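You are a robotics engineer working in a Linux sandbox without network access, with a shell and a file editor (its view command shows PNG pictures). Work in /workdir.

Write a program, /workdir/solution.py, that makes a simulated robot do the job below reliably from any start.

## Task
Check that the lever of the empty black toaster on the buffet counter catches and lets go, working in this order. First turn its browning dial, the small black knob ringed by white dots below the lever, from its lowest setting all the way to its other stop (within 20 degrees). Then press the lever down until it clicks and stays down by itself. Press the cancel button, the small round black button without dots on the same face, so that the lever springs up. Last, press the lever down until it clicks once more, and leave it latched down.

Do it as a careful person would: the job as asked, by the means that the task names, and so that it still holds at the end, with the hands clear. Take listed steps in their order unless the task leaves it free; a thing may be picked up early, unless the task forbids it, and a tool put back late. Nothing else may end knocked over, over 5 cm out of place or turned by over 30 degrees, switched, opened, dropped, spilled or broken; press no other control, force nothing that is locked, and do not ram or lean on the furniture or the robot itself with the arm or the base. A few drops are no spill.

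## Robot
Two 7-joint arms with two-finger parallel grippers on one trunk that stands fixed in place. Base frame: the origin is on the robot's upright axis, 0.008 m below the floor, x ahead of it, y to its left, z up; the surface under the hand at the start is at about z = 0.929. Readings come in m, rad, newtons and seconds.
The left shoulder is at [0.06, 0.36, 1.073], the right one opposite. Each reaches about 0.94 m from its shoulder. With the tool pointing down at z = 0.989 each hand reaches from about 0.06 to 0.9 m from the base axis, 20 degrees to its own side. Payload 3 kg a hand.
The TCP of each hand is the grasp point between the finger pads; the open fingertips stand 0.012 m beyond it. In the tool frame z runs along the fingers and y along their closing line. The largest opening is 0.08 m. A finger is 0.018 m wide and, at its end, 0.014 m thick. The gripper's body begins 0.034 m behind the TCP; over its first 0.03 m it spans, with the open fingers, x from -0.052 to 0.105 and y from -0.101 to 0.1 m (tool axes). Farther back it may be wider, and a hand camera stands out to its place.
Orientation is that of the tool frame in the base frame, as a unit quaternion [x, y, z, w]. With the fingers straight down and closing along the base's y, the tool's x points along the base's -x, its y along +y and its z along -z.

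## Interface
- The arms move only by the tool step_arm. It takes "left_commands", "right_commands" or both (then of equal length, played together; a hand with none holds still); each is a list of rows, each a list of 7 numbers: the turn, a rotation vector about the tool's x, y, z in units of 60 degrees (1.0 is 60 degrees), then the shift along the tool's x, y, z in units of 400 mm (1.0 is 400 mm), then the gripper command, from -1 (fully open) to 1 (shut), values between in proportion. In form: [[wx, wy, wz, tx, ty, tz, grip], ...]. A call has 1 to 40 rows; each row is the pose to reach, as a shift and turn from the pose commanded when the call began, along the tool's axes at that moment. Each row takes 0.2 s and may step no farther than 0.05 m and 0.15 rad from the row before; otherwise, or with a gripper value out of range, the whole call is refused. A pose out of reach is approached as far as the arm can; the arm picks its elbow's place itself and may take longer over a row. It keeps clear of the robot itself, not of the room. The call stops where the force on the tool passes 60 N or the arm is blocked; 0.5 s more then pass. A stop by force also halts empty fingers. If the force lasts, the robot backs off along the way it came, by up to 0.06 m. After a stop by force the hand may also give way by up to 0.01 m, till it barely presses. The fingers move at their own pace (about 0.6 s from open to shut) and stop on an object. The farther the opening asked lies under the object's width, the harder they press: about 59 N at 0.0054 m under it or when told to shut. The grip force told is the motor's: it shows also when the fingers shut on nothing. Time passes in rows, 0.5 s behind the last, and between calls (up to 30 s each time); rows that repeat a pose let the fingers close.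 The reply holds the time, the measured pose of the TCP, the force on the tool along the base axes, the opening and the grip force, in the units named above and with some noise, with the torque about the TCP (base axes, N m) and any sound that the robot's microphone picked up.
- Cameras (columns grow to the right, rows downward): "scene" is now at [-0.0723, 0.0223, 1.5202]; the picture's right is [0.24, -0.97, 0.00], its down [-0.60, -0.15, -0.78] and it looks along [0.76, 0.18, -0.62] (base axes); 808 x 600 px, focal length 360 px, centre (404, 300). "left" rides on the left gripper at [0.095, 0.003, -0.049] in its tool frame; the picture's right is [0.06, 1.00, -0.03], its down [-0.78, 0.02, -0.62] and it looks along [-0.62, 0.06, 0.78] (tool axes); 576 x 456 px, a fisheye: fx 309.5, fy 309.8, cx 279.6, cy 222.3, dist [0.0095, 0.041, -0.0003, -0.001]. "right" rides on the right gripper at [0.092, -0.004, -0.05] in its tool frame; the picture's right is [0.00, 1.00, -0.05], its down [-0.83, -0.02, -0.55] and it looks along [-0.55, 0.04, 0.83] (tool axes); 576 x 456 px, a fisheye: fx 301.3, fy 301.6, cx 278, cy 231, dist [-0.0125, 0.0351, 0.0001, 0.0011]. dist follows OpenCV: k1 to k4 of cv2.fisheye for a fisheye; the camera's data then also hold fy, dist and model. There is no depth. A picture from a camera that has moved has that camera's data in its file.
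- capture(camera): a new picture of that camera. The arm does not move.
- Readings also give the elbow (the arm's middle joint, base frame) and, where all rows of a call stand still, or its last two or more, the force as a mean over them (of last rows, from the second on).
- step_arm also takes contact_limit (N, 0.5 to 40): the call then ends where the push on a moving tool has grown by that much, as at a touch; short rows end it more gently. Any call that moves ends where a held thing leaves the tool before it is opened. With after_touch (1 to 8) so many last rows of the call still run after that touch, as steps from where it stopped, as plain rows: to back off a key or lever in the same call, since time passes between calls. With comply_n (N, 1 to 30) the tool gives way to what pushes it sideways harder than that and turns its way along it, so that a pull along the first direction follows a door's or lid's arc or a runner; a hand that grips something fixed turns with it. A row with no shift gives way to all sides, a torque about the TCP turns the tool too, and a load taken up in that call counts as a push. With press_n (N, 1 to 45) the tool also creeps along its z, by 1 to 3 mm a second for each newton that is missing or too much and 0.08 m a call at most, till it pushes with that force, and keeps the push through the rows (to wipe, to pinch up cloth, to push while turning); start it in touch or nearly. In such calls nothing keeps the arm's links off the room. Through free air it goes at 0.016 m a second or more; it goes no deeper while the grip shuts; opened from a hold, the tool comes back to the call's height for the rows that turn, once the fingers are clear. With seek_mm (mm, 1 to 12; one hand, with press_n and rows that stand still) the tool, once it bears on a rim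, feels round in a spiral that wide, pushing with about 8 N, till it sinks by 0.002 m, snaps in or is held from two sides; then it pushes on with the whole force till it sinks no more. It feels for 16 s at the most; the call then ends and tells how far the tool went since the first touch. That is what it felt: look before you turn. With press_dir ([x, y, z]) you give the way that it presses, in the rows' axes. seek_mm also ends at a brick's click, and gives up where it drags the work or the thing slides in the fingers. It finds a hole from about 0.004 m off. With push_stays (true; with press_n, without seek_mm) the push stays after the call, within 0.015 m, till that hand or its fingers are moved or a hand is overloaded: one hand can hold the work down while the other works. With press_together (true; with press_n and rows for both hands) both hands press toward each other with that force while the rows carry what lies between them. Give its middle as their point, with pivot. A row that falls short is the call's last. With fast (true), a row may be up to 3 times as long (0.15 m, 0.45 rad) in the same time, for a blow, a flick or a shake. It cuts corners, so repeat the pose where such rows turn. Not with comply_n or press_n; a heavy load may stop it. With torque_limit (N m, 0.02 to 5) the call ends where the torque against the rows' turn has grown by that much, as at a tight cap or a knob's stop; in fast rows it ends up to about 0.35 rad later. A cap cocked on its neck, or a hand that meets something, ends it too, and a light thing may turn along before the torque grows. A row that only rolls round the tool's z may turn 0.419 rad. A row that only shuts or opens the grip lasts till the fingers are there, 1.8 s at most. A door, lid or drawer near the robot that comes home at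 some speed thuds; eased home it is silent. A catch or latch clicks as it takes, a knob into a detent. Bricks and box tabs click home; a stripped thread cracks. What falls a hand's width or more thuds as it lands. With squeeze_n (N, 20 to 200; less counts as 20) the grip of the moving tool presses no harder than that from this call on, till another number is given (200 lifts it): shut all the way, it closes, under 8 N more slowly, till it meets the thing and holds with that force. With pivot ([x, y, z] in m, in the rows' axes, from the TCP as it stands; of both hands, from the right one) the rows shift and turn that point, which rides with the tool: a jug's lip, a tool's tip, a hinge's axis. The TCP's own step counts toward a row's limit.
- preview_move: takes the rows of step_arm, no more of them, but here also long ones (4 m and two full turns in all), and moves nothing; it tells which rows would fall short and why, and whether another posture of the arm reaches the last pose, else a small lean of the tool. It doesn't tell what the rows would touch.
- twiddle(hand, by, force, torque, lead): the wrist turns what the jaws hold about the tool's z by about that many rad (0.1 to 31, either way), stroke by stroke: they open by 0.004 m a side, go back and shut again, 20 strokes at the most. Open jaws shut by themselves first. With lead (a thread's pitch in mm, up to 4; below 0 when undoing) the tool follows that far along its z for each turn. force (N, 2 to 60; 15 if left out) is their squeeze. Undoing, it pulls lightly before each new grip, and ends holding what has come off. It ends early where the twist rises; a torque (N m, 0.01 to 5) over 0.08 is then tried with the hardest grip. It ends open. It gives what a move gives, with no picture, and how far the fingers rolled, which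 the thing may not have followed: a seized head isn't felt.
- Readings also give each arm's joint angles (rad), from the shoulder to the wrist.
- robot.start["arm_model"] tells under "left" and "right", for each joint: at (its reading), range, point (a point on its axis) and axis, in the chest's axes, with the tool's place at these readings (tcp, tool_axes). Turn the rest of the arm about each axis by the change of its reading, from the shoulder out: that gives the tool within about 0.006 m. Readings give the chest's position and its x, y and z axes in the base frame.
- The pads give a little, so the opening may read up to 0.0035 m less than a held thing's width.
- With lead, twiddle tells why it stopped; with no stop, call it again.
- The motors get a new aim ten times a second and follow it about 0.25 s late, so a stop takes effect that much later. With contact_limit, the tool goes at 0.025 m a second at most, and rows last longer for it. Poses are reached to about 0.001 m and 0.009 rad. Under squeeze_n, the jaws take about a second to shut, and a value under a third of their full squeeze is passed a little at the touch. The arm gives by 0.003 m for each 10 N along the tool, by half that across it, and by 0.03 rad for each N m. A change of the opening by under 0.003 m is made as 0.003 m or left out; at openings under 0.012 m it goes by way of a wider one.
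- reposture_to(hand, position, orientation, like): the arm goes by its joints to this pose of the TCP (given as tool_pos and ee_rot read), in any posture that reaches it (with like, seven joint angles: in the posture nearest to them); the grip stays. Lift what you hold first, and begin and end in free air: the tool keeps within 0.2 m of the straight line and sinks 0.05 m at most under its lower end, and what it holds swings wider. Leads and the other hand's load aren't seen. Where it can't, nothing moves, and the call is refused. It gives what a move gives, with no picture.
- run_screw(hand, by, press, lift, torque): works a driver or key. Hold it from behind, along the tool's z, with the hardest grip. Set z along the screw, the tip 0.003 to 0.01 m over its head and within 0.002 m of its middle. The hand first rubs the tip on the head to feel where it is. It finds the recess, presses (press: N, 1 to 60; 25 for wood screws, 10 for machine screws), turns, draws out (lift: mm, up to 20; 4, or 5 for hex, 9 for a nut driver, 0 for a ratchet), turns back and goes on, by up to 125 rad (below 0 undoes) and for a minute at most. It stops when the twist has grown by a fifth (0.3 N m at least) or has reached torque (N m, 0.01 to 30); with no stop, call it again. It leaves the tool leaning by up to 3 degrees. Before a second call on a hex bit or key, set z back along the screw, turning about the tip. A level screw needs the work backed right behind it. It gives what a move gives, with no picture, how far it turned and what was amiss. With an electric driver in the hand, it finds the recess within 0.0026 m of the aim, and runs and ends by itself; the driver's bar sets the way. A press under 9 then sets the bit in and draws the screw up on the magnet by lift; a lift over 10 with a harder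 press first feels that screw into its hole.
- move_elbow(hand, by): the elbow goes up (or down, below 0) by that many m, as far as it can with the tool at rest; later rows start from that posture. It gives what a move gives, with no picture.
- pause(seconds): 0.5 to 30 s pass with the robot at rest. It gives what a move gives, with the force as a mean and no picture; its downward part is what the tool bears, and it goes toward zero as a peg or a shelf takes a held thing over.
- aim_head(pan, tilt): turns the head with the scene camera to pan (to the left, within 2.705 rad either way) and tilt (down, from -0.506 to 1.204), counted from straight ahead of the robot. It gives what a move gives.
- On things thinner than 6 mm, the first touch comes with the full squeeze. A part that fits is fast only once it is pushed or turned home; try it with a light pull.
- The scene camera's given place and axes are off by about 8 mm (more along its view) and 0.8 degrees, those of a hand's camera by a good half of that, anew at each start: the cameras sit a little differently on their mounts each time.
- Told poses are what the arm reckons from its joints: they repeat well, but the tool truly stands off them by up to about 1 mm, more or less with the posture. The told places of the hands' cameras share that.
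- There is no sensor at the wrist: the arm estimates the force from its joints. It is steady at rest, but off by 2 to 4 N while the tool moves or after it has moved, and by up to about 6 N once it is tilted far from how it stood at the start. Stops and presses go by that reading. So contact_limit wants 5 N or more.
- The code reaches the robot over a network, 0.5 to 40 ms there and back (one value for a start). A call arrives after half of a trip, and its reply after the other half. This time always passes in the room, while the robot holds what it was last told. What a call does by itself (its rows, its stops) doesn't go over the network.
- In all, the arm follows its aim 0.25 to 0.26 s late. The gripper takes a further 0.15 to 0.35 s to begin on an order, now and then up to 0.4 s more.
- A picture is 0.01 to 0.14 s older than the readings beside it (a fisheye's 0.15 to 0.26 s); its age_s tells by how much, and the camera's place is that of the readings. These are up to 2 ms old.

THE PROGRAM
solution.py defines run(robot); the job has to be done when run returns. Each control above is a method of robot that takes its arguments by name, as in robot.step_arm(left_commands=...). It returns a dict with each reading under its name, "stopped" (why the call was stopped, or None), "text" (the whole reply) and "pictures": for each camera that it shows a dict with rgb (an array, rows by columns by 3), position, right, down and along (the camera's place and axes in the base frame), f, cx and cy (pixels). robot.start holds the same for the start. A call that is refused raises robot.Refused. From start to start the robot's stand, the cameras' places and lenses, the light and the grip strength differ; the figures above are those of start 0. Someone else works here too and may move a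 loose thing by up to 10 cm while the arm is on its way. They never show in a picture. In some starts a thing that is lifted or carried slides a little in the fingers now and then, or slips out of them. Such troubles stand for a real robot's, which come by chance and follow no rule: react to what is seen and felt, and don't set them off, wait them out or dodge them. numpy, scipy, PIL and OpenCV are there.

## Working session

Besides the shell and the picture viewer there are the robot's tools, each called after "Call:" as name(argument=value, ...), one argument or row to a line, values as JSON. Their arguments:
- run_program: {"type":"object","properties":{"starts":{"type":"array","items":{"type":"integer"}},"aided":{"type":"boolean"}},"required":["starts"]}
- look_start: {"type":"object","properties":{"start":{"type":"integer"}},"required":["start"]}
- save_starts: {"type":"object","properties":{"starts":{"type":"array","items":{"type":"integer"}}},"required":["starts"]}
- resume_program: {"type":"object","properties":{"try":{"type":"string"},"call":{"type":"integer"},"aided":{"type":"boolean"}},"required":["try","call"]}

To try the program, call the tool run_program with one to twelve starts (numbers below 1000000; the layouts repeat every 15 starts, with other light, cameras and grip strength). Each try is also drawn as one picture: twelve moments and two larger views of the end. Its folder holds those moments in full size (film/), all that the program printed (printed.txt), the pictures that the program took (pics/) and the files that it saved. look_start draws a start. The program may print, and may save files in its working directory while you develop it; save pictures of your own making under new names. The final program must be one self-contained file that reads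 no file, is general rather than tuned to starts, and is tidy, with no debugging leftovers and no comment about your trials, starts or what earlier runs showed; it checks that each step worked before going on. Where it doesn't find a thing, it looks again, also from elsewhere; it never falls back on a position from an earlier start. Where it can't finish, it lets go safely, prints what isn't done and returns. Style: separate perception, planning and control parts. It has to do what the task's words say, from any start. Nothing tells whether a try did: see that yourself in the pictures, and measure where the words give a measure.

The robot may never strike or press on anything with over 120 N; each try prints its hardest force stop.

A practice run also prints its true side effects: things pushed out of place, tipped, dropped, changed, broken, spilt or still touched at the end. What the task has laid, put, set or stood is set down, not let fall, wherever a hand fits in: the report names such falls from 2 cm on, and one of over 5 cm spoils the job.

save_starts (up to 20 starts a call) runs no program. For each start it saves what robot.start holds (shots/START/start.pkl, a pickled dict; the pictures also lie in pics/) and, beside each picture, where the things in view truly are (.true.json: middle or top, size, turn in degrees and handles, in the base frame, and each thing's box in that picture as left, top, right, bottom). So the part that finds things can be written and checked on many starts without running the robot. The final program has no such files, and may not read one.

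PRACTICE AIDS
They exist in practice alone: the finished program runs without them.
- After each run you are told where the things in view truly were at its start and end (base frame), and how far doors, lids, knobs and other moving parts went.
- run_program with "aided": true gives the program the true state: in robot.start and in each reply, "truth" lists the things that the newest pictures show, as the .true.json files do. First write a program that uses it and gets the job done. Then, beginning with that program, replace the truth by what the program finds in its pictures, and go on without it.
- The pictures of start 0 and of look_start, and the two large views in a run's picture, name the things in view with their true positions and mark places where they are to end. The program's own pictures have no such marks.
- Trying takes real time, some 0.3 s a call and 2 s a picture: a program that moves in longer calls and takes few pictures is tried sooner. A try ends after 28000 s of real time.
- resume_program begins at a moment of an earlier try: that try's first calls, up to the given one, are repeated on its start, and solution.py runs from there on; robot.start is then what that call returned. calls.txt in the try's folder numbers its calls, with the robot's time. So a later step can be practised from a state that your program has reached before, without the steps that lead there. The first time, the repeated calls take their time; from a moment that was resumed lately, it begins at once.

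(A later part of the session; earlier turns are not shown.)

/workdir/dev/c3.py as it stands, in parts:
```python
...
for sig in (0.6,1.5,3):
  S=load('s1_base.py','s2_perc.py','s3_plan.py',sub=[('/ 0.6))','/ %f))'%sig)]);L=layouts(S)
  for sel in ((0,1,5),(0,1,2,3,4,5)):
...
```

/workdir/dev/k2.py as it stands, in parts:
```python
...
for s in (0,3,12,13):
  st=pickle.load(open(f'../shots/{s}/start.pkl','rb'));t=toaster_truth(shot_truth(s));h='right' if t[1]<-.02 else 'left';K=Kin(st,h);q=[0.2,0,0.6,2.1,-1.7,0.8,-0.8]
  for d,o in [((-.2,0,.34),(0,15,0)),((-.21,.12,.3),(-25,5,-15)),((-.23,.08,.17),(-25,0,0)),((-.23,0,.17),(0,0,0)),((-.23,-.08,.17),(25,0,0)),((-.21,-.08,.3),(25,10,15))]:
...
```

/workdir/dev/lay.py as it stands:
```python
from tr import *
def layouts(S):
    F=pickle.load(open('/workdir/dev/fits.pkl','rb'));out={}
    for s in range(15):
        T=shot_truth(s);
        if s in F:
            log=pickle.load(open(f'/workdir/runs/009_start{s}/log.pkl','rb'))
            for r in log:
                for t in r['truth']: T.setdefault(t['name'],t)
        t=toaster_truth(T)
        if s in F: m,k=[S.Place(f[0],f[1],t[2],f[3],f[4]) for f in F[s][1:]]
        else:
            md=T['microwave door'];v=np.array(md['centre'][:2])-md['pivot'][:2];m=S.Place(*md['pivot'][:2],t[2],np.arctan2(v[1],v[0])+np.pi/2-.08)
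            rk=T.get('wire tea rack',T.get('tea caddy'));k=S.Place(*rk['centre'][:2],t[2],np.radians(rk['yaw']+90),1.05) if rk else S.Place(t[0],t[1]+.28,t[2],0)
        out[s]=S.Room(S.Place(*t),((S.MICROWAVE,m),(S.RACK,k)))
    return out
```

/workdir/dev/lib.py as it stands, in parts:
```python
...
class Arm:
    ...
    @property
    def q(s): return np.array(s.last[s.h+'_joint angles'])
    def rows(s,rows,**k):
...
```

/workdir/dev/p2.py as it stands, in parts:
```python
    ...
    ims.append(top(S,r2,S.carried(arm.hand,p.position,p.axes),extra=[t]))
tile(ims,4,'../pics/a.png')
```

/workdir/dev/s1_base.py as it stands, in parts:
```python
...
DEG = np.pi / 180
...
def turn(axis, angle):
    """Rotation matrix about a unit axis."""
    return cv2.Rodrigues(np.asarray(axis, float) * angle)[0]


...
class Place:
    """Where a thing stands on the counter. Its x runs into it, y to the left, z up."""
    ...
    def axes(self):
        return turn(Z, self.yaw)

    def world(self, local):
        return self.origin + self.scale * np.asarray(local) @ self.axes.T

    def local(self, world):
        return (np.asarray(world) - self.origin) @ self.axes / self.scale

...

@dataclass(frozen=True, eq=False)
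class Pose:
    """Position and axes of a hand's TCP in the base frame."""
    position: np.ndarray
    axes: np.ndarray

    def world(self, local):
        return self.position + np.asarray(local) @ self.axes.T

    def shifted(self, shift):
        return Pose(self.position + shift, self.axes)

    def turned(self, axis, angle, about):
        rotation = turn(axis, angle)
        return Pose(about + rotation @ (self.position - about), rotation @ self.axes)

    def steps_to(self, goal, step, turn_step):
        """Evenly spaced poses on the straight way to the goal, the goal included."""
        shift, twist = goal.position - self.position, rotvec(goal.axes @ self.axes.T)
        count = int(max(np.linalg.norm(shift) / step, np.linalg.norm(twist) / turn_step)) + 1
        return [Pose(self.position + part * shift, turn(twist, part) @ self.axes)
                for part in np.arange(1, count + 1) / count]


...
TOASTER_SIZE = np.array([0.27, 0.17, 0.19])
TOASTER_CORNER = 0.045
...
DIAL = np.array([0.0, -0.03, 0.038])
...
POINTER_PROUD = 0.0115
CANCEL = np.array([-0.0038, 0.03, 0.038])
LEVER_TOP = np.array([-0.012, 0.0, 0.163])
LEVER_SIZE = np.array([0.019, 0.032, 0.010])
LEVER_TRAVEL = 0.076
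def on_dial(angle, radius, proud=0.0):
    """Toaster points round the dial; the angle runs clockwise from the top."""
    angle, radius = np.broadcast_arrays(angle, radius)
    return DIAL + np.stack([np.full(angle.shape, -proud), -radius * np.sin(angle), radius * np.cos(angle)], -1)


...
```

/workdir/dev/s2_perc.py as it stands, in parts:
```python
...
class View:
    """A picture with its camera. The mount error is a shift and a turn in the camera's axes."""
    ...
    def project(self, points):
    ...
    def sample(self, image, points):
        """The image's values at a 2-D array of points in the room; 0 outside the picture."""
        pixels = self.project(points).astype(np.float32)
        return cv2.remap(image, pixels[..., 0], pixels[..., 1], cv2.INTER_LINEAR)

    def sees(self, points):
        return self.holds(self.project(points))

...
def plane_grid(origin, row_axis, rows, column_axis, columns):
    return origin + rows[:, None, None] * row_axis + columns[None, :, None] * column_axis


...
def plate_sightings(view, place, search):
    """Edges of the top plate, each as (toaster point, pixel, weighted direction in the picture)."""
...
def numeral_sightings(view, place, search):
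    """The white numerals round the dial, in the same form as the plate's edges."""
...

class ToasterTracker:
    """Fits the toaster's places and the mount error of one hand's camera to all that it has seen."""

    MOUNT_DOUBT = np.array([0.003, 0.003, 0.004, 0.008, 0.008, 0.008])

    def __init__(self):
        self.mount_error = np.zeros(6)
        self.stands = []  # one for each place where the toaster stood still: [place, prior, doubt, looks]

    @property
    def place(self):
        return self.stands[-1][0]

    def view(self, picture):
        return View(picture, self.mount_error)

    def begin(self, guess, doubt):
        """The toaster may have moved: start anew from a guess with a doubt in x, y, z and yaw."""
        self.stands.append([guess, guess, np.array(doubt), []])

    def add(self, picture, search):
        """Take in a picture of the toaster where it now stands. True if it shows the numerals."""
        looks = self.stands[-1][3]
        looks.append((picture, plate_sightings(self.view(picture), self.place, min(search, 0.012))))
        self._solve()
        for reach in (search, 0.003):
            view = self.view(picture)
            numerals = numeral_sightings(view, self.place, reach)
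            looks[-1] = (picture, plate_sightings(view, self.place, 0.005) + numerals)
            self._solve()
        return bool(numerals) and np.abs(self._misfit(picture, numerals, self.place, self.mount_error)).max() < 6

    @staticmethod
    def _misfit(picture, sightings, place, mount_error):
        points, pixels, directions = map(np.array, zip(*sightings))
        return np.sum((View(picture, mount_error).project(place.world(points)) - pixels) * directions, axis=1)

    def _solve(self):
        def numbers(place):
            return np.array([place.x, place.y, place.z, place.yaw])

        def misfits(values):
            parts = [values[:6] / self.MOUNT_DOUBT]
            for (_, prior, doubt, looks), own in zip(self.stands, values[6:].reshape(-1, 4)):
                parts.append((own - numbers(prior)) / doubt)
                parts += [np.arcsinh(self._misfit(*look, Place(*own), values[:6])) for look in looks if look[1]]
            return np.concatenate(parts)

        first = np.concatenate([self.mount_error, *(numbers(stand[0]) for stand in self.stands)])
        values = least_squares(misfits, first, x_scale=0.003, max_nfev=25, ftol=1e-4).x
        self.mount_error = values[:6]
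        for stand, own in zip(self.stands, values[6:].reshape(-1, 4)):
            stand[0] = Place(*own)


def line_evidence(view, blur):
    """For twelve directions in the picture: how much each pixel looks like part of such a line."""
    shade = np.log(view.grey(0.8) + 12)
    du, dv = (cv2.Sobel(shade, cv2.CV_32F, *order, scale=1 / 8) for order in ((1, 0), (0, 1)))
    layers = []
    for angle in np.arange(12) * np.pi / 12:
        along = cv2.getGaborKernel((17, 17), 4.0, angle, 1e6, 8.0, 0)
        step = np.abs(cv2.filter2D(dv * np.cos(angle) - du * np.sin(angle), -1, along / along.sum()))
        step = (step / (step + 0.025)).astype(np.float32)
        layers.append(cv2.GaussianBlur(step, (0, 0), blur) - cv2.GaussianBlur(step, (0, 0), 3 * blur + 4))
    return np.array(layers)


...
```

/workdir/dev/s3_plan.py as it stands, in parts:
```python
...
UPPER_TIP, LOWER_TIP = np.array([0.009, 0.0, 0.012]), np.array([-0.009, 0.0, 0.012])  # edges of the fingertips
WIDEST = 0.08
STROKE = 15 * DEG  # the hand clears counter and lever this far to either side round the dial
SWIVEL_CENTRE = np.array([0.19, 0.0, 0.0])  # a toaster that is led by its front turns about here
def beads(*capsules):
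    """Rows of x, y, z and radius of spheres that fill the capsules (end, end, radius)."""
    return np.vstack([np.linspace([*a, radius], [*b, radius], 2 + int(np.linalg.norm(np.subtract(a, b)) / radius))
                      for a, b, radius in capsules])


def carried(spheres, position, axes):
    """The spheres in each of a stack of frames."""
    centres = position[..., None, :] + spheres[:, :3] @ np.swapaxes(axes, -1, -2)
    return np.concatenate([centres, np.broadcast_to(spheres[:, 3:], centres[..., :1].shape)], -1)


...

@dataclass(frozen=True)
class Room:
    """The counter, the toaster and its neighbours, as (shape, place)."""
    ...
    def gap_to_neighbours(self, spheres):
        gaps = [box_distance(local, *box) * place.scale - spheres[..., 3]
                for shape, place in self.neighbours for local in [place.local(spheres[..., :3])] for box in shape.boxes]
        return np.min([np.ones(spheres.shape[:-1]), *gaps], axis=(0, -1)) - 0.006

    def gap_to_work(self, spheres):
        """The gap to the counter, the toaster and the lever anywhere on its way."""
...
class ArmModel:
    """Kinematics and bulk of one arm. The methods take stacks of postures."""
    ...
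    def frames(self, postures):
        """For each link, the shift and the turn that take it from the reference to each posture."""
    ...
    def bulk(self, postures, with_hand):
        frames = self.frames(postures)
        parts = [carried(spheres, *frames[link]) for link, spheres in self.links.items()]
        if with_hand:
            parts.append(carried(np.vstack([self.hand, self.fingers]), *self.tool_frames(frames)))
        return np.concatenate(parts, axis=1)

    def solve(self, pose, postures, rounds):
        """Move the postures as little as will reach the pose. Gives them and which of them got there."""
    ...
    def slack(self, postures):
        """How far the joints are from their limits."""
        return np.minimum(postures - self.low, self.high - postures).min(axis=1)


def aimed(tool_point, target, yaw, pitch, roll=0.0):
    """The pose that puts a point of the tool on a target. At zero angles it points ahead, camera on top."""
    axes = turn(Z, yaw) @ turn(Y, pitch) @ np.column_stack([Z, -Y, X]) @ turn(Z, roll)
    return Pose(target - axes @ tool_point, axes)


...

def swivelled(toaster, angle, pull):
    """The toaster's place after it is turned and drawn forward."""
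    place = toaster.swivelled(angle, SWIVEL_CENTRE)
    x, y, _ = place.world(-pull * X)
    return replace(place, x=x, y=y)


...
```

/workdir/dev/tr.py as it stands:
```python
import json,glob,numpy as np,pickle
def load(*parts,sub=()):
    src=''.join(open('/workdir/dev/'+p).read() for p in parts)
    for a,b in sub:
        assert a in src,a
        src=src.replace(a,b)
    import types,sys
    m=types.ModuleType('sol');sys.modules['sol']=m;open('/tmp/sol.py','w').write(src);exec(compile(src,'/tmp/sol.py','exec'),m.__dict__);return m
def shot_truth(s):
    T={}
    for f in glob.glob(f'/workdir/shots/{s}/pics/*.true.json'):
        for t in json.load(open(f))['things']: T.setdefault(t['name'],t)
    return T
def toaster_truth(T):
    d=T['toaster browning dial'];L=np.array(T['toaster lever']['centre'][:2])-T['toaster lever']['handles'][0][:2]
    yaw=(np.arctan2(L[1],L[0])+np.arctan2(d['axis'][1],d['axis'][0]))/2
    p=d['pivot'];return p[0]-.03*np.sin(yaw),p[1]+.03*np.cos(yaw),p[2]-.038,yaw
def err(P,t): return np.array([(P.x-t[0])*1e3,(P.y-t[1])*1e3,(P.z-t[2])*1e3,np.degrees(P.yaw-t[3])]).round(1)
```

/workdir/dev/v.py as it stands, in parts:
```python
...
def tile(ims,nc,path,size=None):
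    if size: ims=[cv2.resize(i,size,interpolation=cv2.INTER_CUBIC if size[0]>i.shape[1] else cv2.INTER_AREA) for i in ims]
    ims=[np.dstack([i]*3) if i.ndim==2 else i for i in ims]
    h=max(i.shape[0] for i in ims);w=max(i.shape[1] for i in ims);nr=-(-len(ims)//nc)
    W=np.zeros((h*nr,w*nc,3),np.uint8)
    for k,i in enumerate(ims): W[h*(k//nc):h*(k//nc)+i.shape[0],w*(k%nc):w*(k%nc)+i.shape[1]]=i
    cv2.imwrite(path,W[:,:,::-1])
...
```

```bash
cd /workdir/dev; python - <<'E'
s=open('s1_base.py').read()
a=s.index('    def swivelled(');b=s.index('@dataclass(frozen=True, eq=False)')
s=s[:a]+'''    def pose(self, local):
        """A hand's pose in the base frame, from one in this thing's axes."""
        return Pose(self.world(local.position), self.axes @ local.axes)


'''+s[b:]
s=s.replace('"""Position and axes of a hand\'s TCP in the base frame."""','"""Position and axes of a hand\'s TCP."""')
open('s1_base.py','w').write(s)

s=open('s2_perc.py').read()
a=s.index('class ToasterTracker');b=s.index('def line_evidence')
s=s[:a]+'''class ToasterTracker:
    """Fits the toaster's place and the mount error of one hand's camera to what that camera sees."""

    def __init__(self, guess):
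        self.values = self.prior = np.array([guess.x, guess.y, guess.z, guess.yaw, 0, 0, 0, 0, 0, 0])
        self.covariance = np.diag(np.square([0.03, 0.03, 0.007, 0.1, 0.003, 0.003, 0.004, 0.008, 0.008, 0.008]))
        self.prior_covariance = self.covariance
        self.looks = []

    @property
    def place(self):
        return Place(*self.values[:4])

    def view(self, picture):
        return View(picture, self.values[4:])

    def expect(self, place, doubt):
        """The toaster may have moved; it should now be within about `doubt` of this place."""
        self.values = self.prior = np.array([place.x, place.y, self.values[2], place.yaw, *self.values[4:]])
        self.covariance = self.covariance + np.diag(np.square([doubt, doubt, 0, 5 * doubt, 0, 0, 0, 0, 0, 0]))
        self.prior_covariance = self.covariance
        self.looks = []

    def add(self, picture, search):
        """Take in a picture if it shows the toaster within about `search` of where it is expected."""
        before = self.values, self.covariance
        self.looks.append((picture, plate_sightings(self.view(picture), self.place, search)))
        self._solve()
        for reach in (search, 0.003):
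            view = self.view(picture)
            plate, numerals = plate_sightings(view, self.place, 0.005), numeral_sightings(view, self.place, reach)
            self.looks[-1] = (picture, plate + numerals)
            self._solve()
        if numerals:
            agrees = np.abs(self._misfit(picture, numerals, self.values)).max() < 6
        else:
            agrees = len(plate) >= 24 and np.median(np.abs(self._misfit(picture, plate, self.values))) < 0.7
        if not agrees:
            self.looks.pop()
            self.values, self.covariance = before
        return agrees

    @staticmethod
    def _misfit(picture, sightings, values):
        points, pixels, directions = map(np.array, zip(*sightings))
        expected = View(picture, values[4:]).project(Place(*values[:4]).world(points))
        return np.sum((expected - pixels) * directions, axis=1)

    def _solve(self):
        weights = np.linalg.inv(np.linalg.cholesky(self.prior_covariance))

        def misfits(values):
            seen = [np.arcsinh(self._misfit(*look, values)) for look in self.looks if look[1]]
            return np.concatenate([weights @ (values - self.prior), *seen])

        fit = least_squares(misfits, self.values, x_scale=0.003, max_nfev=30, ftol=1e-5)
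        self.values, self.covariance = fit.x, np.linalg.inv(fit.jac.T @ fit.jac)


def dial_angle(view, place):
    """How far the knob's white pointer stands clockwise of the lowest setting."""
    angles, radii = np.arange(-20, 271, 1)[:, None] * DEG, np.linspace(0.0045, 0.0095, 6)
    grey = view.grey()
    on, before, after = (view.sample(grey, place.world(on_dial(angles + aside / radii, radii, POINTER_PROUD)))
                         for aside in (0, -0.003, 0.003))
    ridge = np.sort(on - np.maximum(before, after), axis=1)[:, :4].mean(axis=1)
    return float(angles[ridge.argmax(), 0])


def lever_is_down(view, place):
    """Whether the outline of the lever's tab shows better at the bottom of its way than at the top."""
    depth, width, height = LEVER_SIZE * (0.5, 0.5, 1)
    grey = np.log(view.grey(0.8) + 12)
    across = np.arange(-6, 7) * 0.0005
    edges = [((-depth, 0, 0), Z, Y, width), ((-depth, 0, -height), Z, Y, width), ((depth, 0, 0), Z, Y, width),
             ((0, width, 0), Y, X, depth), ((0, -width, 0), Y, X, depth)]

    def outline_strength(top):
        strips = [plane_grid(top + middle, normal, across, along, np.linspace(-0.8, 0.8, 15) * half)
                  for middle, normal, along, half in edges]
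        steps = [np.median(np.diff(view.sample(grey, place.world(strip)), axis=0), axis=1) for strip in strips]
        return np.sqrt(np.abs(steps).max(axis=1)).sum()

    return outline_strength(LEVER_TOP - LEVER_TRAVEL * Z) > outline_strength(LEVER_TOP)


'''+s[b:]
s=s.replace('/ 0.6))','/ 1.5))')
open('s2_perc.py','w').write(s)

s=open('s3_plan.py').read()
a=s.index('@dataclass(frozen=True)\nclass Way')
s=s[:a]+'''def backed_off(pose, distance=0.05):
    return pose.shifted(-distance * pose.axes[:, 2])


@dataclass(frozen=True)
class Way:
    """One way to work on the toaster: the hand's poses in the toaster's axes, from free air to free air."""
    poses: tuple
    opening: float = 0.0
    cost: float = 0.0  # what speaks against it, as metres of clearance


def dial_ways():
    """Pinch the knob from the front: approach, both ends of a stroke, way out."""
    grasp = aimed(UPPER_TIP, DIAL + (-0.002, 0, 0.009), 0, 20.5 * DEG)
    first, last = (grasp.turned(X, angle, DIAL) for angle in (-STROKE / 2, STROKE / 2))
    return [Way((backed_off(grasp), first, last, backed_off(grasp)), 0.034)]


def lever_ways():
    """Push the tab with the shut fingers: approach, above it, bottom of its way, lifted off, way out."""
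    ways = []
    for skew, roll in product(np.array([0, -15, 15, -30, 30]) * DEG, np.array([0, -25, 25]) * DEG):
        top = aimed(LOWER_TIP + 0.012 * np.sign(roll) * Y, LEVER_TOP - 0.006 * abs(skew) * X, skew, 12 * DEG, roll)
        above, bottom, lifted = (top.shifted(rise * Z) for rise in (0.012, -LEVER_TRAVEL, 0.015 - LEVER_TRAVEL))
        ways.append(Way((backed_off(above), above, bottom, lifted, backed_off(lifted)),
                        0.0, 0.015 * (abs(skew) + abs(roll))))
    return ways


def cancel_ways():
    """Poke the button with the shut fingers, or with one finger of the open hand: approach, touch, way out."""
    ways = []
    for opening, skew in ((0, 0), (0, 5), (0, -5), (0, 10), (WIDEST, 0), (WIDEST, 5)):
        aside = opening / 2 + 0.007 if opening else 0.0
        touch = aimed(UPPER_TIP - aside * Y, CANCEL + 0.002 * Z, skew * DEG, 21.5 * DEG)
        ways.append(Way((backed_off(touch), touch, backed_off(touch)), opening, 0.0005 * abs(skew) + 0.1 * aside))
    return ways


DIAL_WAYS, LEVER_WAYS, CANCEL_WAYS = dial_ways(), lever_ways(), cancel_ways()


def led(place, angle, pull):
    """The places that the toaster passes as its front is swung round and drawn forward."""
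    places = [place]
    for _ in range(4):
        yaw = places[-1].yaw + angle / 4
        x, y, _ = places[-1].world(SWIVEL_CENTRE - pull / 8 * X) - turn(Z, yaw) @ (SWIVEL_CENTRE + pull / 8 * X)
        places.append(replace(place, x=x, y=y, yaw=yaw))
    return places


def leading_ways(angle, pull):
    """Pinch the lever's tab from above and below and lead the toaster by it: approach, path, way out."""
    places, ways = led(Place(0, 0, 0, 0), angle, pull), []
    for skew, roll in product(np.arange(-70, 71, 10) * DEG, (-90 * DEG, 90 * DEG)):
        depth = 0.004 + UPPER_TIP[2] * np.cos(skew) + UPPER_TIP[0] * abs(np.sin(skew))
        grasp = aimed(np.zeros(3), np.array([-depth, -0.008 * np.sin(skew), LEVER_TOP[2] - 0.008]), skew, 4 * DEG, roll)
        path = [place.pose(grasp) for place in places]
        ways.append(Way((backed_off(path[0]), *path, backed_off(path[-1])), 0.034, 0.008 * abs(skew)))
    return ways


def departure(place, home):
    """How far the toaster is out of place; 1 is as much as it may end with."""
    middle = TOASTER_SIZE[0] / 2 * X
    shift = np.linalg.norm((place.world(middle) - home.world(middle))[:2])
    return max(shift / 0.05, abs(place.yaw - home.yaw) / (30 * DEG))


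class Planner:
    """Chooses places, poses and postures for one arm."""

    def __init__(self, arm):
        self.arm = arm
        self.random = np.random.default_rng(0)

    def ranked(self, room, ways):
        """The ways for which the hand has room, as (drawback, way), best first."""
        rated = []
        for way in ways:
            poses = [room.toaster.pose(pose) for pose in way.poses]
            hand = carried(self.arm.hand, np.array([p.position for p in poses]), np.array([p.axes for p in poses]))
            gap = room.gap_to_neighbours(hand).min()
            if gap > -0.003 and room.gap_to_work(hand).min() > -0.001:
                rated.append((way.cost + max(0, AMPLE_GAP - gap), way))
        return sorted(rated, key=lambda pair: pair[0])

    def shift(self, room, home, tasks, homesickness):
        """Angle and pull that leave room for the tasks and the toaster near home; None if there are none."""
        corners = np.array([(x, y, 0.1) for x in (0.045, 0.135, 0.225) for y in (-0.04, 0.04)])
        options = []
        for angle, pull in product(np.arange(-44, 45, 2) * DEG, np.arange(-8, 9) * 0.01):
            places = led(room.toaster, angle, pull)
            if home.local(places[-1].world(SWIVEL_CENTRE))[0] < SWIVEL_CENTRE[0] - 0.005 or not (angle or pull):
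                effort = 0.006 if angle or pull else 0
                options.append((effort + homesickness * departure(places[-1], home), angle, pull, places))
        best_cost, best = np.inf, None
        for cost, angle, pull, places in sorted(options, key=lambda option: option[0]):
            checks = [(replace(room, toaster=places[-1]), ways) for ways in tasks]
            for where, ways in checks:
                if cost < best_cost:
                    cost += min((drawback for drawback, _ in self.ranked(where, ways)), default=np.inf)
            if cost < best_cost and (angle or pull):
                body = np.array([(*point, TOASTER_CORNER) for place in places[1:] for point in place.world(corners)])
                cost += 2 * max(0, -room.gap_to_neighbours(body))
                cost += 0 if self.ranked(room, leading_ways(angle, pull)) else np.inf
            if cost < best_cost:
                best_cost, best = cost, (angle, pull)
        return best

    def viewpoints(self, room, roll, distances):
        """Poses with the camera on the control face, nothing in between, and room for the hand."""
        target = np.array([0, -0.015, 0.08])
        for distance, skew, pitch in product(distances, (0, 20, -20, 40, -40), (12, 25)):
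            sight = self.arm.lens + distance * np.array([-0.5, 0, 0.87])
            pose = room.toaster.pose(aimed(sight, target, skew * DEG - 0.3 * np.sin(roll), pitch * DEG, roll))
            hand = carried(np.vstack([self.arm.hand, self.arm.fingers]), pose.position, pose.axes)
            to_lens = room.toaster.local(pose.world(self.arm.lens)) - DIAL
            ray = beads((*room.toaster.world([DIAL, DIAL + to_lens]), 0.01))
            if room.gap(hand) > 0.025 and room.gap_to_neighbours(ray) > 0 and -to_lens[0] > 0.55 * np.linalg.norm(to_lens):
                yield pose

    def routes(self, room, posture, poses):
        """Lists of postures that lead to the first pose such that the arm can go on through the others."""
        arm = self.arm
        seeds = np.vstack([posture, posture + self.random.normal(0, 0.5, (24, 7)),
                           self.random.uniform(arm.low, arm.high, (48, 7))])
        firsts, good = arm.solve(poses[0], seeds, 30)
        postures, travel = firsts, 0.2 * np.linalg.norm(firsts - posture, axis=1)
        gap, slack = room.gap(arm.bulk(firsts, False)), arm.slack(firsts)
        for pose in (step for a, b in zip(poses, poses[1:]) for step in a.steps_to(b, 0.03, 0.2)):
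            following, reached = arm.solve(pose, postures, 5)
            travel += 0.2 * np.linalg.norm(following - postures, axis=1)
            postures, good = following, good & reached
            gap, slack = np.minimum(gap, room.gap(arm.bulk(postures, False))), np.minimum(slack, arm.slack(postures))
        merit = np.minimum(gap / 0.03, 1) + np.minimum(slack / 0.4, 1) - travel
        self.debug = (gap, slack, travel)
        for index in [i for i in np.argsort(-merit) if good[i] and gap[i] > 0.003 and slack[i] > 0][:6]:
            route = self._route(room, posture, firsts[index])
            if route:
                self.debug = (gap[index], slack[index], travel[index])
                yield route

    def _route(self, room, start, goal):
        """Straight by the joints if that is clear, else by way of postures farther back and up."""
        needed = min(0.015, room.gap(self.arm.bulk(np.array([start, goal]), True)).min() - 0.003)
        for back, up in ((0, 0), (0.06, 0.03), (0.1, 0.12), (0.12, 0.25)):
            corners = [start, goal]
            if back:
                corners[1:1] = [self.arm.solve(self.arm.pose(end).shifted(up * Z - back * X), end[None], 8)[0][0]
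                                for end in corners]
            if room.gap(self.arm.bulk(np.array(divided(corners, 0.05)), True)).min() > needed:
                return divided(corners, 0.9)
        return None


def divided(corners, step):
    """Postures along a chain, no joint moving more than `step` between them; the first is left out."""
    return [posture for a, b in zip(corners, corners[1:])
            for posture in np.linspace(a, b, int(np.abs(b - a).max() / step) + 2)[1:]]
'''
s=s.replace("STROKE = 15 * DEG  # the hand clears counter and lever this far to either side round the dial","STROKE = 30 * DEG  # the hand can roll this far round the dial between counter and lever\nAMPLE_GAP = 0.02")
s=s.replace('''        """How far the joints are from their limits."""
        return np.minimum(postures - self.low, self.high - postures).min(axis=1)''','''        """How far the joints are from their limits; 0 with the elbow low or in front of the trunk."""
        shift, rotation = self.frames(postures)[2]
        elbow, shoulder = shift + rotation @ self.points[3], self.points[1]
        free = (elbow[:, 2] > shoulder[2]) & (elbow[:, 1] / shoulder[1] + np.maximum(elbow[:, 0], 0) > 0.5)
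        return np.minimum(postures - self.low, self.high - postures).min(axis=1) * free''')
open('s3_plan.py','w').write(s)
E
cat > p3.py <<'E'
from lay import *
import time,sys
np.set_printoptions(precision=1,suppress=True,linewidth=160)
S=load('s1_base.py','s2_perc.py','s3_plan.py');L=layouts(S);D=S.DEG
for s,r0 in L.items():
  st=pickle.load(open(f'../shots/{s}/start.pkl','rb'))
  for h in ('left','right'):
    arm=S.ArmModel(st,h);P=S.Planner(arm);q=np.array(st[h+'_joint angles']);r=r0;t0=time.time();o=[]
    q=arm.solve(S.aimed(np.zeros(3),r.toaster.origin+(-.2,0,.35),0,70*D,np.pi),q[None],30)[0][0]
    def go(cands,tag):
        global q
        for n,poses in enumerate(cands):
            rt=next(P.routes(r,q,poses),None)
            if rt:
                q=rt[-1]
                for p in poses[1:]: q=arm.solve(p,q[None],8)[0][0]
                g,sl,tr=P.debug
                o.append('%s%d/%d'%(tag,n,len(rt))+('(g%d)'%(g*1e3) if g<.02 else '')+('(s%.2f)'%sl if sl<.2 else ''));return
        o.append(tag+'FAIL')
    W=lambda ways:([r.toaster.pose(p) for p in w.poses] for _,w in P.ranked(r,ways))
    for roll in (0,-60,60): go(([p] for p in P.viewpoints(r,roll*D,(.18,.23,.28))),'v')
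    sh=P.shift(r,r0.toaster,(S.DIAL_WAYS,S.CANCEL_WAYS,S.LEVER_WAYS),.01)
    if sh is None: print(s,h,'no shift');continue
    o.append('[%d %d]'%(round(sh[0]/D),round(sh[1]*1e3)))
    if any(sh): go(W(S.leading_ways(*sh)),'S');r=S.replace(r,toaster=S.led(r.toaster,*sh)[-1])
    o.append('dep%.1f'%S.departure(r.toaster,r0.toaster))
    for tag,ways in (('D',S.DIAL_WAYS),('L',S.LEVER_WAYS),('C',S.CANCEL_WAYS)):
        go(([p] for p in P.viewpoints(r,0,(.18,.23,.28))),'v');go(W(ways),tag+'<%d>'%(P.ranked(r,ways)[0][0]*1e3))
    sh=P.shift(r,r0.toaster,(S.LEVER_WAYS,),.012)
    o.append('[%d %d]'%(round(sh[0]/D),round(sh[1]*1e3)))
    if any(sh): go(W(S.leading_ways(*sh)),'S');r=S.replace(r,toaster=S.led(r.toaster,*sh)[-1])
    o.append('dep%.1f'%S.departure(r.toaster,r0.toaster));go(W(S.LEVER_WAYS),'L')
    print(s,h[0],' '.join(o).replace('v0/1 ',''),'%.0fs'%(time.time()-t0))
E
python p3.py
```

```text
0 l v1/5 v0/2 v0/5 [-14 30] S1/5 dep0.7 v1/2 D<1>0/2(s0.07) v0/1(s0.07) L<0>1/1 v0/1(s0.06) C<4>0/1(s0.18) [0 0] dep0.7 L1/1 1s
0 r v1/3 v0/2 v1/3 [-14 10] SFAIL dep0.5 v1/2 D<0>FAIL v1/1 L<0>FAIL v1/1 C<4>FAIL [0 0] dep0.5 LFAIL 1s
1 l v0/3 v0/2 [0 60] S0/1 dep1.2 v0/2 D<0>0/1 L<0>0/1 C<0>0/1 [4 -40] S0/4 dep0.4 L0/2 1s
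1 r v0/3 v0/6 v0/3 [0 0] dep0.0 D<3>0/1 L<3>0/1(s0.06) C<4>0/1 [0 0] dep0.0 L0/1(s0.06) 0s
2 l v0/3 v0/3 v0/5 [-14 20] S0/6 dep0.5 v0/2 D<0>0/1 L<0>0/1 C<0>0/1 [0 0] dep0.5 L0/1 1s
2 r v0/3 v0/2 [-14 10] S0/5(s0.14) dep0.5 v0/2 D<0>0/1 L<0>0/1 C<0>0/1 [0 0] dep0.5 L0/1 0s
3 l v0/2 v0/2 v0/3 [-8 30] S0/4 dep0.6 v0/2 D<0>0/1 L<0>0/1 C<0>0/1 [0 0] dep0.6 L0/1 1s
3 r v0/3 v1/2 v0/3 [-8 10] S0/3 dep0.3 v0/2 D<0>0/1 L<0>0/1 C<2>0/1 [0 0] dep0.3 L0/1 1s
4 l v0/3 v0/5 [-4 20] S0/4 dep0.4 v0/2 D<0>0/1 L<0>0/1 C<0>0/1(g5) [0 0] dep0.4 L0/1 1s
4 r v0/3 v0/2 v0/3 [-2 10] S0/3 dep0.2 v0/2 D<1>0/1 L<0>0/1 C<0>0/1 [0 0] dep0.2 L0/1 0s
5 l vFAIL vFAIL v0/6(s0.06) [-32 60] SFAIL dep1.3 v0/6 D<0>0/1 L<0>0/1 C<0>0/1 [0 0] dep1.3 L0/1 1s
5 r vFAIL v0/5(s0.17) v0/4 [-32 60] SFAIL dep1.3 D<0>0/1 L<0>0/1 C<0>0/1(g19) [0 0] dep1.3 L0/1 1s
6 l v0/3 v0/5 [-6 10] S0/1 dep0.2 v0/2 D<0>0/4(g11) L<2>0/1 C<4>0/1 [0 0] dep0.2 L0/1 1s
6 r v0/3 v0/5 v0/3 [-4 10] S0/2 dep0.2 v0/2 D<0>0/1 L<0>0/1 C<4>0/1 [0 0] dep0.2 L0/1 0s
7 l v0/3 v0/3 [-2 30] S0/4 dep0.6 v0/2 D<0>0/1 L<0>0/1 C<0>0/1 [0 0] dep0.6 L0/1 1s
7 r v0/3 v0/2 v0/3 [-2 10] S0/3 dep0.2 v0/2 D<0>0/1 L<0>0/1 C<0>0/1 [0 0] dep0.2 L0/1 0s
8 l v0/4 v0/2 v0/3 [-10 60] S0/3 dep1.2 v0/2 D<0>0/1 L<0>0/1 C<0>0/1 [4 -40] S0/4 dep0.4 L0/2 1s
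8 r v0/5(s0.17) v1/2 v0/2 [-10 60] S0/5(s0.15) dep1.2 v0/2 D<0>0/1 L<0>0/1 C<0>0/1 [4 -40] SFAIL dep0.4 L0/1 1s
9 l v0/3 v0/3 [18 10] S0/1(s0.16) dep0.6 v0/2 D<0>0/1 L<0>0/1 C<0>0/1 [0 0] dep0.6 L0/1 1s
9 r v0/2 v0/2 v0/5 [18 10] S0/1 dep0.6 v0/2 D<0>0/1 L<0>0/1 C<0>0/1 [0 0] dep0.6 L0/1 1s
10 l v0/2 v0/2 v0/3 [-20 70] S0/5 dep1.4 v0/2 D<0>0/1 L<0>0/1 C<0>0/1 [0 0] dep1.4 L0/1 4s
10 r v0/3 v1/8 v0/7 [-20 70] S0/5 dep1.4 v0/3 D<0>0/1 L<0>0/1 C<0>0/1 [0 0] dep1.4 L0/1 4s
11 l v0/3 v0/3 [-10 30] S0/6 dep0.6 v0/2 D<15>0/1 L<3>0/1 C<5>0/1 [0 0] dep0.6 L0/1 1s
11 r v0/3 v0/2 [-10 30] S0/5 dep0.6 v0/2 D<10>0/1 L<3>0/1 C<5>0/1 [0 0] dep0.6 L0/1 1s
12 l v0/2 v0/3 v0/5 [-18 10] S0/5 dep0.6 v0/2 D<0>0/1 L<0>0/1 C<0>0/1 [0 0] dep0.6 L0/1 1s
12 r v0/3 v0/1(s0.16) v0/2 [-18 10] S1/3(s0.19) dep0.6 v0/2 D<0>0/1 L<0>0/1 C<0>0/1 [0 0] dep0.6 L0/1 1s
13 l v0/3 v0/7 v0/7 [40 10] S0/7 dep1.3 v0/5 D<0>0/1 L<0>0/1 C<0>0/1 [0 0] dep1.3 L0/1 1s
13 r v0/3 v0/4 vFAIL [40 10] SFAIL dep1.3 v0/2 D<0>0/1 L<0>0/1 C<0>0/1 [0 0] dep1.3 L0/1 1s
14 l vFAIL v0/4 vFAIL [42 40] S0/3 dep1.4 v0/3 D<0>0/1 L<0>0/1 C<0>0/1 [0 0] dep1.4 L0/1 1s
14 r vFAIL v0/6 vFAIL [42 40] SFAIL dep1.4 v0/2 D<0>0/1 L<0>0/1 C<0>0/1 [0 0] dep1.4 L0/1 1s
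```

```bash
cd /workdir/dev; cat > p4.py <<'E'
from lay import *
np.set_printoptions(precision=2,suppress=True,linewidth=160)
S=load('s1_base.py','s2_perc.py','s3_plan.py',sub=[("self.debug = (gap, slack, travel)","self.dbg = (gap, slack, travel,good,firsts,postures)")]);L=layouts(S);D=S.DEG
s=5;r=L[s];st=pickle.load(open(f'../shots/{s}/start.pkl','rb'));h='left'
arm=S.ArmModel(st,h);P=S.Planner(arm);q=np.array(st[h+'_joint angles'])
def show(poses):
    rt=next(P.routes(r,q,poses),None);g,sl,tr,good,f,l=P.dbg
    z=poses[0].axes[:,2];print('yaw %d'%(np.arctan2(z[1],z[0])/D),poses[0].axes[1,0].round(),poses[0].position,rt is not None,good.sum(),end=' ')
    if good.any():
        i=np.argmax(np.where(good,np.minimum(g,sl),-9));print('g%.3f s%.2f'%(g[i],sl[i]),f[i],l[i],end='')
    print()
for c,w in P.ranked(r,S.leading_ways(-32*D,.05)): show([r.toaster.pose(p) for p in w.poses])
for p in P.viewpoints(r,0,(.18,.23,.28)): show([p])
E
python p4.py
```

```text
(no output)
```

```bash
cd /workdir/dev; cat >> p4.py <<'E'
def gaps(r,poses):
    hand=S.carried(arm.hand,np.array([p.position for p in poses]),np.array([p.axes for p in poses]))
    return (r.gap_to_neighbours(hand)*1e3).astype(int),(r.gap_to_work(hand)*1e3).astype(int)
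for w in S.leading_ways(-32*D,.05)[4:16]:
    print(int(w.cost/.008/D),*gaps(r,[r.toaster.pose(p) for p in w.poses]))
E
python p4.py
```

```text
50 [ 40  37  38  12 -12 -38 -35] [58 16 37 54 55 55 58]
50 [ 10 -14  18  50  28   3   9] [58 13 31 51 55 55 58]
40 [ 28  27  38  10 -17 -38 -11] [58 26 44 55 55 55 58]
40 [ -9 -28   0  42  38  10  28] [58 23 39 55 55 55 58]
29 [ 10  15  41  17  -7 -19  14] [58 27 48 55 55 55 58]
29 [-27 -39 -14  22  46  20  47] [58 27 47 55 55 55 58]
20 [-5 -8 32 32 10  0 39] [58 28 49 55 55 55 58]
20 [-48 -46 -24   4  48  30  64] [58 28 49 55 55 55 58]
10 [-24 -32  16  50  29  18  62] [58 29 46 55 55 55 58]
10 [-73 -63 -31  -6  29  42  79] [58 29 46 55 55 55 58]
0 [-40 -54  -7  41  48  36  83] [58 30 42 55 55 55 58]
0 [-83 -83 -42 -13  14  53  83] [58 30 42 55 55 55 58]
```

```bash
cd /workdir/dev; python - <<'E'
s=open('s3_plan.py').read()
a=s.index('def leading_ways');b=s.index('def departure')
s=s[:a]+'''def leading_ways(angle, pull):
    """Pinch the lever's tab from above and below and lead the toaster by it: approach, path, way out."""
    places, ways = led(Place(0, 0, 0, 0), angle, pull), []
    for skew, roll, pitch in product(np.arange(-70, 71, 10) * DEG, (-90 * DEG, 90 * DEG), (3 * DEG, 12 * DEG)):
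        grasp = np.array([-0.019, -0.008 * np.sin(skew - angle / 2), LEVER_TOP[2] - 0.008])
        path = [aimed(np.zeros(3), place.world(grasp), skew, pitch, roll) for place in places]
        ways.append(Way((backed_off(path[0]), *path, backed_off(path[-1])), 0.034,
                        0.008 * abs(skew - angle / 2) + 0.03 * pitch))
    return ways


'''+s[b:]
s=s.replace("def backed_off(pose, distance=0.05):\n    return pose.shifted(-distance * pose.axes[:, 2])","def backed_off(pose):\n    return pose.shifted(-0.032 * pose.axes[:, 2])")
a=s.index('    def shift(');b=s.index('    def _route(')
s=s[:a]+'''    def shift(self, room, home, tasks, farthest):
        """Angle and pull that leave room for the tasks and the toaster near home; None if there are none."""
        options = []
        for angle, pull in product(np.arange(-44, 45, 2) * DEG, np.arange(-7, 8) * 0.01):
            places, moves = led(room.toaster, angle, pull), bool(angle or pull)
            away = departure(places[-1], home)
            nearer_wall = places[-1].world(SWIVEL_CENTRE)[0] > home.world(SWIVEL_CENTRE)[0] - 0.005
            if away < farthest - 0.15 * moves and not (moves and nearer_wall):
                options.append((0.005 * moves + 0.015 * away + 0.005 * (away > 0.75), angle, pull, places))
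        corners = np.array([(x, y, 0.1) for x in (0.045, 0.135, 0.225) for y in (-0.04, 0.04)])
        best_cost, best = np.inf, None
        for cost, angle, pull, places in sorted(options, key=lambda option: option[0]):
            for ways in tasks:
                if cost < best_cost:
                    rated = self.ranked(replace(room, toaster=places[-1]), ways)
                    cost += rated[0][0] if rated else np.inf
            if cost < best_cost and (angle or pull):
                body = np.array([(*point, TOASTER_CORNER) for place in places[1:] for point in place.world(corners)])
                cost += max(0, -room.gap_to_neighbours(body)) if self.ranked(room, leading_ways(angle, pull)) else np.inf
            if cost < best_cost:
                best_cost, best = cost, (angle, pull)
        return best

    def viewpoints(self, room, roll, wanted_distance):
        """Ways to hold the camera on the control face, with nothing in between and room for the hand."""
        ways = []
        for distance, skew, pitch in product((0.18, 0.23, 0.28, 0.33), np.arange(-50, 51, 10) * DEG, (0, 12, 25)):
            sight = self.arm.lens + distance * np.array([-0.5, 0, 0.87])
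            local = aimed(sight, np.array([0, -0.015, 0.085]), skew - 0.5 * np.sin(roll), pitch * DEG, roll)
            pose, lens = room.toaster.pose(local), local.world(self.arm.lens)
            hand = carried(np.vstack([self.arm.hand, self.arm.fingers]), pose.position, pose.axes)
            ray = beads((*room.toaster.world([DIAL, lens]), 0.01))
            squareness = -lens[0] / np.linalg.norm(lens - DIAL)
            if squareness > 0.45 and room.gap(hand) > 0.025 and room.gap_to_neighbours(ray) > 0:
                ways.append(Way((local,), WIDEST, 0.1 * abs(distance - wanted_distance) + 0.01 * abs(skew)))
        return ways

    def approaches(self, room, posture, ways):
        """Pairs of a way and a route of postures to its beginning, best first."""
        options = []
        for count, (drawback, way) in enumerate(self.ranked(room, ways)):
            if count >= 12 and len(options) >= 12:
                break
            poses = [room.toaster.pose(pose) for pose in way.poses]
            options += [(drawback + cost, way, first) for cost, first in self._postures(room, posture, poses)]
        for cost, way, first in sorted(options, key=lambda option: option[0]):
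            route = self._route(room, posture, first)
            if route:
                self.debug = cost
                yield way, route

    def _postures(self, room, posture, poses):
        """The best postures at the first pose from which the arm can go on through the others, with costs."""
        arm = self.arm
        seeds = np.vstack([posture, posture + self.random.normal(0, 0.5, (24, 7)),
                           self.random.uniform(arm.low, arm.high, (48, 7))])
        firsts, good = arm.solve(poses[0], seeds, 30)
        postures, travel = firsts, np.linalg.norm(firsts - posture, axis=1)
        gap, slack = room.gap(arm.bulk(firsts, False)), arm.slack(firsts)
        for pose in (step for a, b in zip(poses, poses[1:]) for step in a.steps_to(b, 0.03, 0.2)):
            following, reached = arm.solve(pose, postures, 5)
            travel += np.linalg.norm(following - postures, axis=1)
            postures, good = following, good & reached
            gap, slack = np.minimum(gap, room.gap(arm.bulk(postures, False))), np.minimum(slack, arm.slack(postures))
        cost = 0.5 * np.maximum(0.03 - gap, 0) + 0.04 * np.maximum(0.35 - slack, 0) + 0.0025 * travel
        return [(cost[i], firsts[i]) for i in np.argsort(cost) if good[i] and gap[i] > 0.003 and slack[i] > 0][:8:2]

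'''+s[b:]
open('s3_plan.py','w').write(s)
E
cat > p3.py <<'E'
from lay import *
import time,sys
np.set_printoptions(precision=1,suppress=True,linewidth=160)
S=load('s1_base.py','s2_perc.py','s3_plan.py');L=layouts(S);D=S.DEG
for s,r0 in L.items():
  st=pickle.load(open(f'../shots/{s}/start.pkl','rb'))
  for h in sys.argv[1:]:
    arm=S.ArmModel(st,h);P=S.Planner(arm);q=np.array(st[h+'_joint angles']);r=r0;t0=time.time();o=[]
    q=arm.solve(S.aimed(np.zeros(3),r.toaster.origin+(-.2,0,.35),0,70*D,np.pi),q[None],30)[0][0]
    def go(ways,tag):
        global q
        for w,rt in P.approaches(r,q,ways):
            q=rt[-1];Q=[q]
            for p in w.poses[1:]: q=arm.solve(r.toaster.pose(p),q[None],8)[0][0];Q.append(q)
            Q=np.array(Q);g=r.gap(arm.bulk(Q,False)).min();sl=arm.slack(Q).min();hg=r.gap_to_neighbours(arm.bulk(Q,True)).min()
            o.append('%s%d'%(tag,len(rt))+('(h%d)'%(hg*1e3) if hg<.015 else '')+('(g%d)'%(g*1e3) if g<.02 else '')+('(s%.2f)'%sl if sl<.15 else ''));return
        o.append(tag+'FAIL')
    for roll in (-50,0,50): go(P.viewpoints(r,roll*D,.18),'v')
    for tasks,far in (((S.DIAL_WAYS,S.CANCEL_WAYS,S.LEVER_WAYS),2),((S.LEVER_WAYS,),.85)):
        sh=P.shift(r,r0.toaster,tasks,far)
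        if sh is None: o.append('NOSHIFT');break
        o.append('[%d %d]'%(round(sh[0]/D),round(sh[1]*1e3)))
        if any(sh): go(S.leading_ways(*sh),'S');r=S.replace(r,toaster=S.led(r.toaster,*sh)[-1]);o.append('dep%.1f'%S.departure(r.toaster,r0.toaster))
        for tag,ways in zip('DCL'[-len(tasks):],tasks): go(P.viewpoints(r,0,.18),'v');go(ways,tag)
    print(s,h[0],' '.join(o).replace('v1 ',''),'%.0fs'%(time.time()-t0))
E
python p3.py left right
```

```text
0 l v3 v3 [-14 30] S5 dep0.7 v2 D4(s0.07) v3 C1 L1 [6 -20] S4 dep0.3 v2 L1 4s
0 r v4 [-14 10] SFAIL dep0.5 v2 DFAIL CFAIL LFAIL [0 0] LFAIL 3s
1 l v2 [-2 30] S1 dep0.6 v2 D1 C1 L1 [6 -20] S2 dep0.2 v2 L1 4s
1 r v3 [0 0] D1(g17) C1 L1 [0 0] L1 2s
2 l v3 [-14 20] S3 dep0.5 v2 D1 C1 L1 [0 0] L1 3s
2 r v3 [-14 10] S1 dep0.5 v2 D1 C1 L1 [0 0] L1 3s
3 l v2 [-8 20] S1 dep0.4 v2 D1 C1 L1 [0 0] L1 3s
3 r v3 v2 [-8 10] S2 dep0.3 v2 D1 C1 L1 [0 0] L1 3s
4 l v2 [-4 10] S1 dep0.2 v2 D1 C1 L1 [0 0] L1 3s
4 r v3 [-2 10] S2 dep0.2 v2 D1 C1 L1 [0 0] L1 3s
5 l v2 v4 [-32 50] S5(h11) dep1.2 v2 D1 C1 L1 [12 -40] S4 dep0.7 v2 L1 4s
5 r v3 [-32 50] S5 dep1.2 v2 D1 C1 L1 [12 -40] S2 dep0.7 v2 L1 4s
6 l v2 [-6 10] S2 dep0.2 v2 D4(h12)(g12) C1 L1 [0 0] L1 3s
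6 r v5 [-4 10] S2 dep0.2 v2 D1 C1 L1 [0 0] L1 3s
7 l v2 [-4 10] S1 dep0.2 v2 D1 C1 L1 [0 0] L1 3s
7 r v3 [-2 10] S2 dep0.2 v2 D1 C1 L1 [0 0] L1 3s
8 l v2 [-12 20] S1 dep0.5 v2 D1 C1 L1 [6 -10] S2 dep0.2 v2 L1 4s
8 r v3 [-12 10] S2 dep0.4 v2 D1 C1 L1 [6 0] S3 dep0.2 v2 L1 4s
9 l v3 v2 [18 10] S1 dep0.6 v2 D1 C1 L1 [0 0] L1 4s
9 r v3 v3 [18 10] S1 dep0.6 v2 D1 C1 L1 [0 0] L1 4s
10 l v2 [-20 70] S5 dep1.4 v2 D1 C1 L1 [14 -50] S4(h5) dep0.4 v4 L1 8s
10 r v3 v6 [-20 70] S1 dep1.4 v2 D1 C1 L1 [14 -50] SFAIL dep0.4 L1 8s
11 l v2 [-12 30] S1 dep0.6 v2 D1 C1 L1 [6 -10] S2 dep0.4 v2 L1 5s
11 r v3 [-10 30] S2 dep0.6 v2 D1(h9) C1 L1 [4 -10] S2 dep0.4 v2 L1 5s
12 l v2 v2 [-18 10] S3 dep0.6 v2 D1 C1 L1 [0 0] L1 4s
12 r v5 [-18 10] S1 dep0.6 v2 D1 C1 L1 [0 0] L1 4s
13 l v3 v7 [40 10] S6(h0) dep1.3 v2 D1 C1 L1 [-20 10] S2 dep0.7 v2 L1 4s
13 r v6 v2 v4 [40 10] S4(h0) dep1.3 v2 D1 C1 L1 [-20 10] S4 dep0.7 v2 L1 4s
14 l v2 v2 [40 10] S4(h6) dep1.3 v2 D1 C1 L1 [-20 0] S2 dep0.7 v2 L1(h10) 4s
14 r v5 v3 [40 10] S4(h6) dep1.3 v2 D1 C1 L1 [-20 0] S4 dep0.7 v4 L3(h10) 4s
```

```bash
cd /workdir/dev; cat > p5.py <<'E'
from lay import *;from draw import *;from v import *
np.set_printoptions(precision=2,suppress=True,linewidth=160)
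S=load('s1_base.py','s2_perc.py','s3_plan.py');L=layouts(S);D=S.DEG;ims=[]
for s,a,p in ((9,8,.01),(10,-24,.01),(13,30,.01),(14,30,.01),(5,-28,.03)):
    r=L[s];st=pickle.load(open(f'../shots/{s}/start.pkl','rb'));arm=S.ArmModel(st,'left');P=S.Planner(arm)
    pl=S.led(r.toaster,a*D,p);r2=S.replace(r,toaster=pl[-1])
    corners = np.array([(x, y, 0.1) for x in (0.045, 0.135, 0.225) for y in (-0.04, 0.04)])
    lw=S.leading_ways(a*D,p)
    def gaps(w):
        poses=[r.toaster.pose(p) for p in w.poses];hand=S.carried(arm.hand,np.array([p.position for p in poses]),np.array([p.axes for p in poses]))
        return (r.gap_to_neighbours(hand)*1e3).astype(int),(r.gap_to_work(hand)*1e3).astype(int)
    w=max(lw,key=lambda w:np.min(gaps(w)))
    print(s,[[round(c*1e3) for c,_ in P.ranked(r2,w)[:1]] for w in (S.DIAL_WAYS,S.CANCEL_WAYS,S.LEVER_WAYS)],[round(1e3*r.gap_to_neighbours(np.c_[q.world(corners),[.045]*6])) for q in pl],gaps(w))
    q=r.toaster.pose(w.poses[1]);ims.append(top(S,r,S.carried(np.vstack([arm.hand,arm.fingers]),q.position,q.axes),extra=[r.toaster,r2.toaster],size=320))
tile(ims,5,'../pics/a.png')
s=0;r=L[s];st=pickle.load(open(f'../shots/{s}/start.pkl','rb'));arm=S.ArmModel(st,'left');P=S.Planner(arm)
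r=S.replace(r,toaster=S.led(r.toaster,-14*D,.03)[-1])
q,g=arm.solve(r.toaster.pose(S.DIAL_WAYS[0].poses[1]),P.random.uniform(arm.low,arm.high,(300,7)),40);q=q[g];gp=r.gap(arm.bulk(q,False));sl=arm.slack(q)
for i in np.argsort(-np.minimum(gp*10,sl))[:24:2]: print(q[i],gp[i].round(3),sl[i].round(2))
E
python p5.py
```

```text
9 [[0], [5], [4]] [23, 27, 31, 36, 40] (array([35, 36, 43, 50, 57, 64, 62]), array([56, 31, 34, 37, 40, 43, 56]))
10 [[0], [2], [0]] [20, 5, -10, -23, -35] (array([34, 38, 57, 62, 55, 46, 74]), array([56, 28, 36, 47, 50, 54, 56]))
13 [[0], [5], [4]] [24, 31, 37, 40, 43] (array([ 4,  0, 16, 36, 62, 89, 97]), array([35,  4, 30, 40, 54, 54, 56]))
14 [[0], [7], [4]] [20, 22, 24, 27, 30] (array([12,  6, 24, 44, 67, 54, 61]), array([36,  5, 30, 40, 54, 54, 56]))
5 [[22], [5], [0]] [41, 48, 58, 48, 30] (array([11, 14, 33, 41, 30, 26, 57]), array([56, 26, 44, 54, 54, 54, 56]))
[-1.15  0.99  1.25  2.04 -2.77  0.67 -0.91] 0.016 0.09
[ 2.   -0.96 -1.9   2.04 -2.77  0.66 -0.88] 0.019 0.09
[-1.1   0.88  1.19  2.03 -2.78  0.64 -0.8 ] 0.028 0.08
[-1.1   0.88  1.19  2.03 -2.78  0.63 -0.79] 0.029 0.08
[-1.03  0.78  1.11  2.02 -2.79  0.6  -0.67] 0.041 0.07
[-0.99  0.72  1.06  2.01 -2.8   0.58 -0.6 ] 0.049 0.06
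[ 1.33  1.47 -1.42  2.03  2.78  0.65  2.02] 0.025 0.0
[ 1.33  1.47 -1.42  2.03  2.78  0.65  2.02] 0.025 0.0
[ 1.29  1.25 -1.35  2.01  2.8   0.57  1.77] 0.053 0.0
[ 1.29  1.27 -1.36  2.01  2.8   0.58  1.8 ] 0.053 0.0
[ 1.33  1.47 -1.42  2.03  2.78  0.65  2.02] 0.025 0.0
[-1.81 -1.47  1.72  2.03  2.78  0.65  2.02] 0.025 0.0
```

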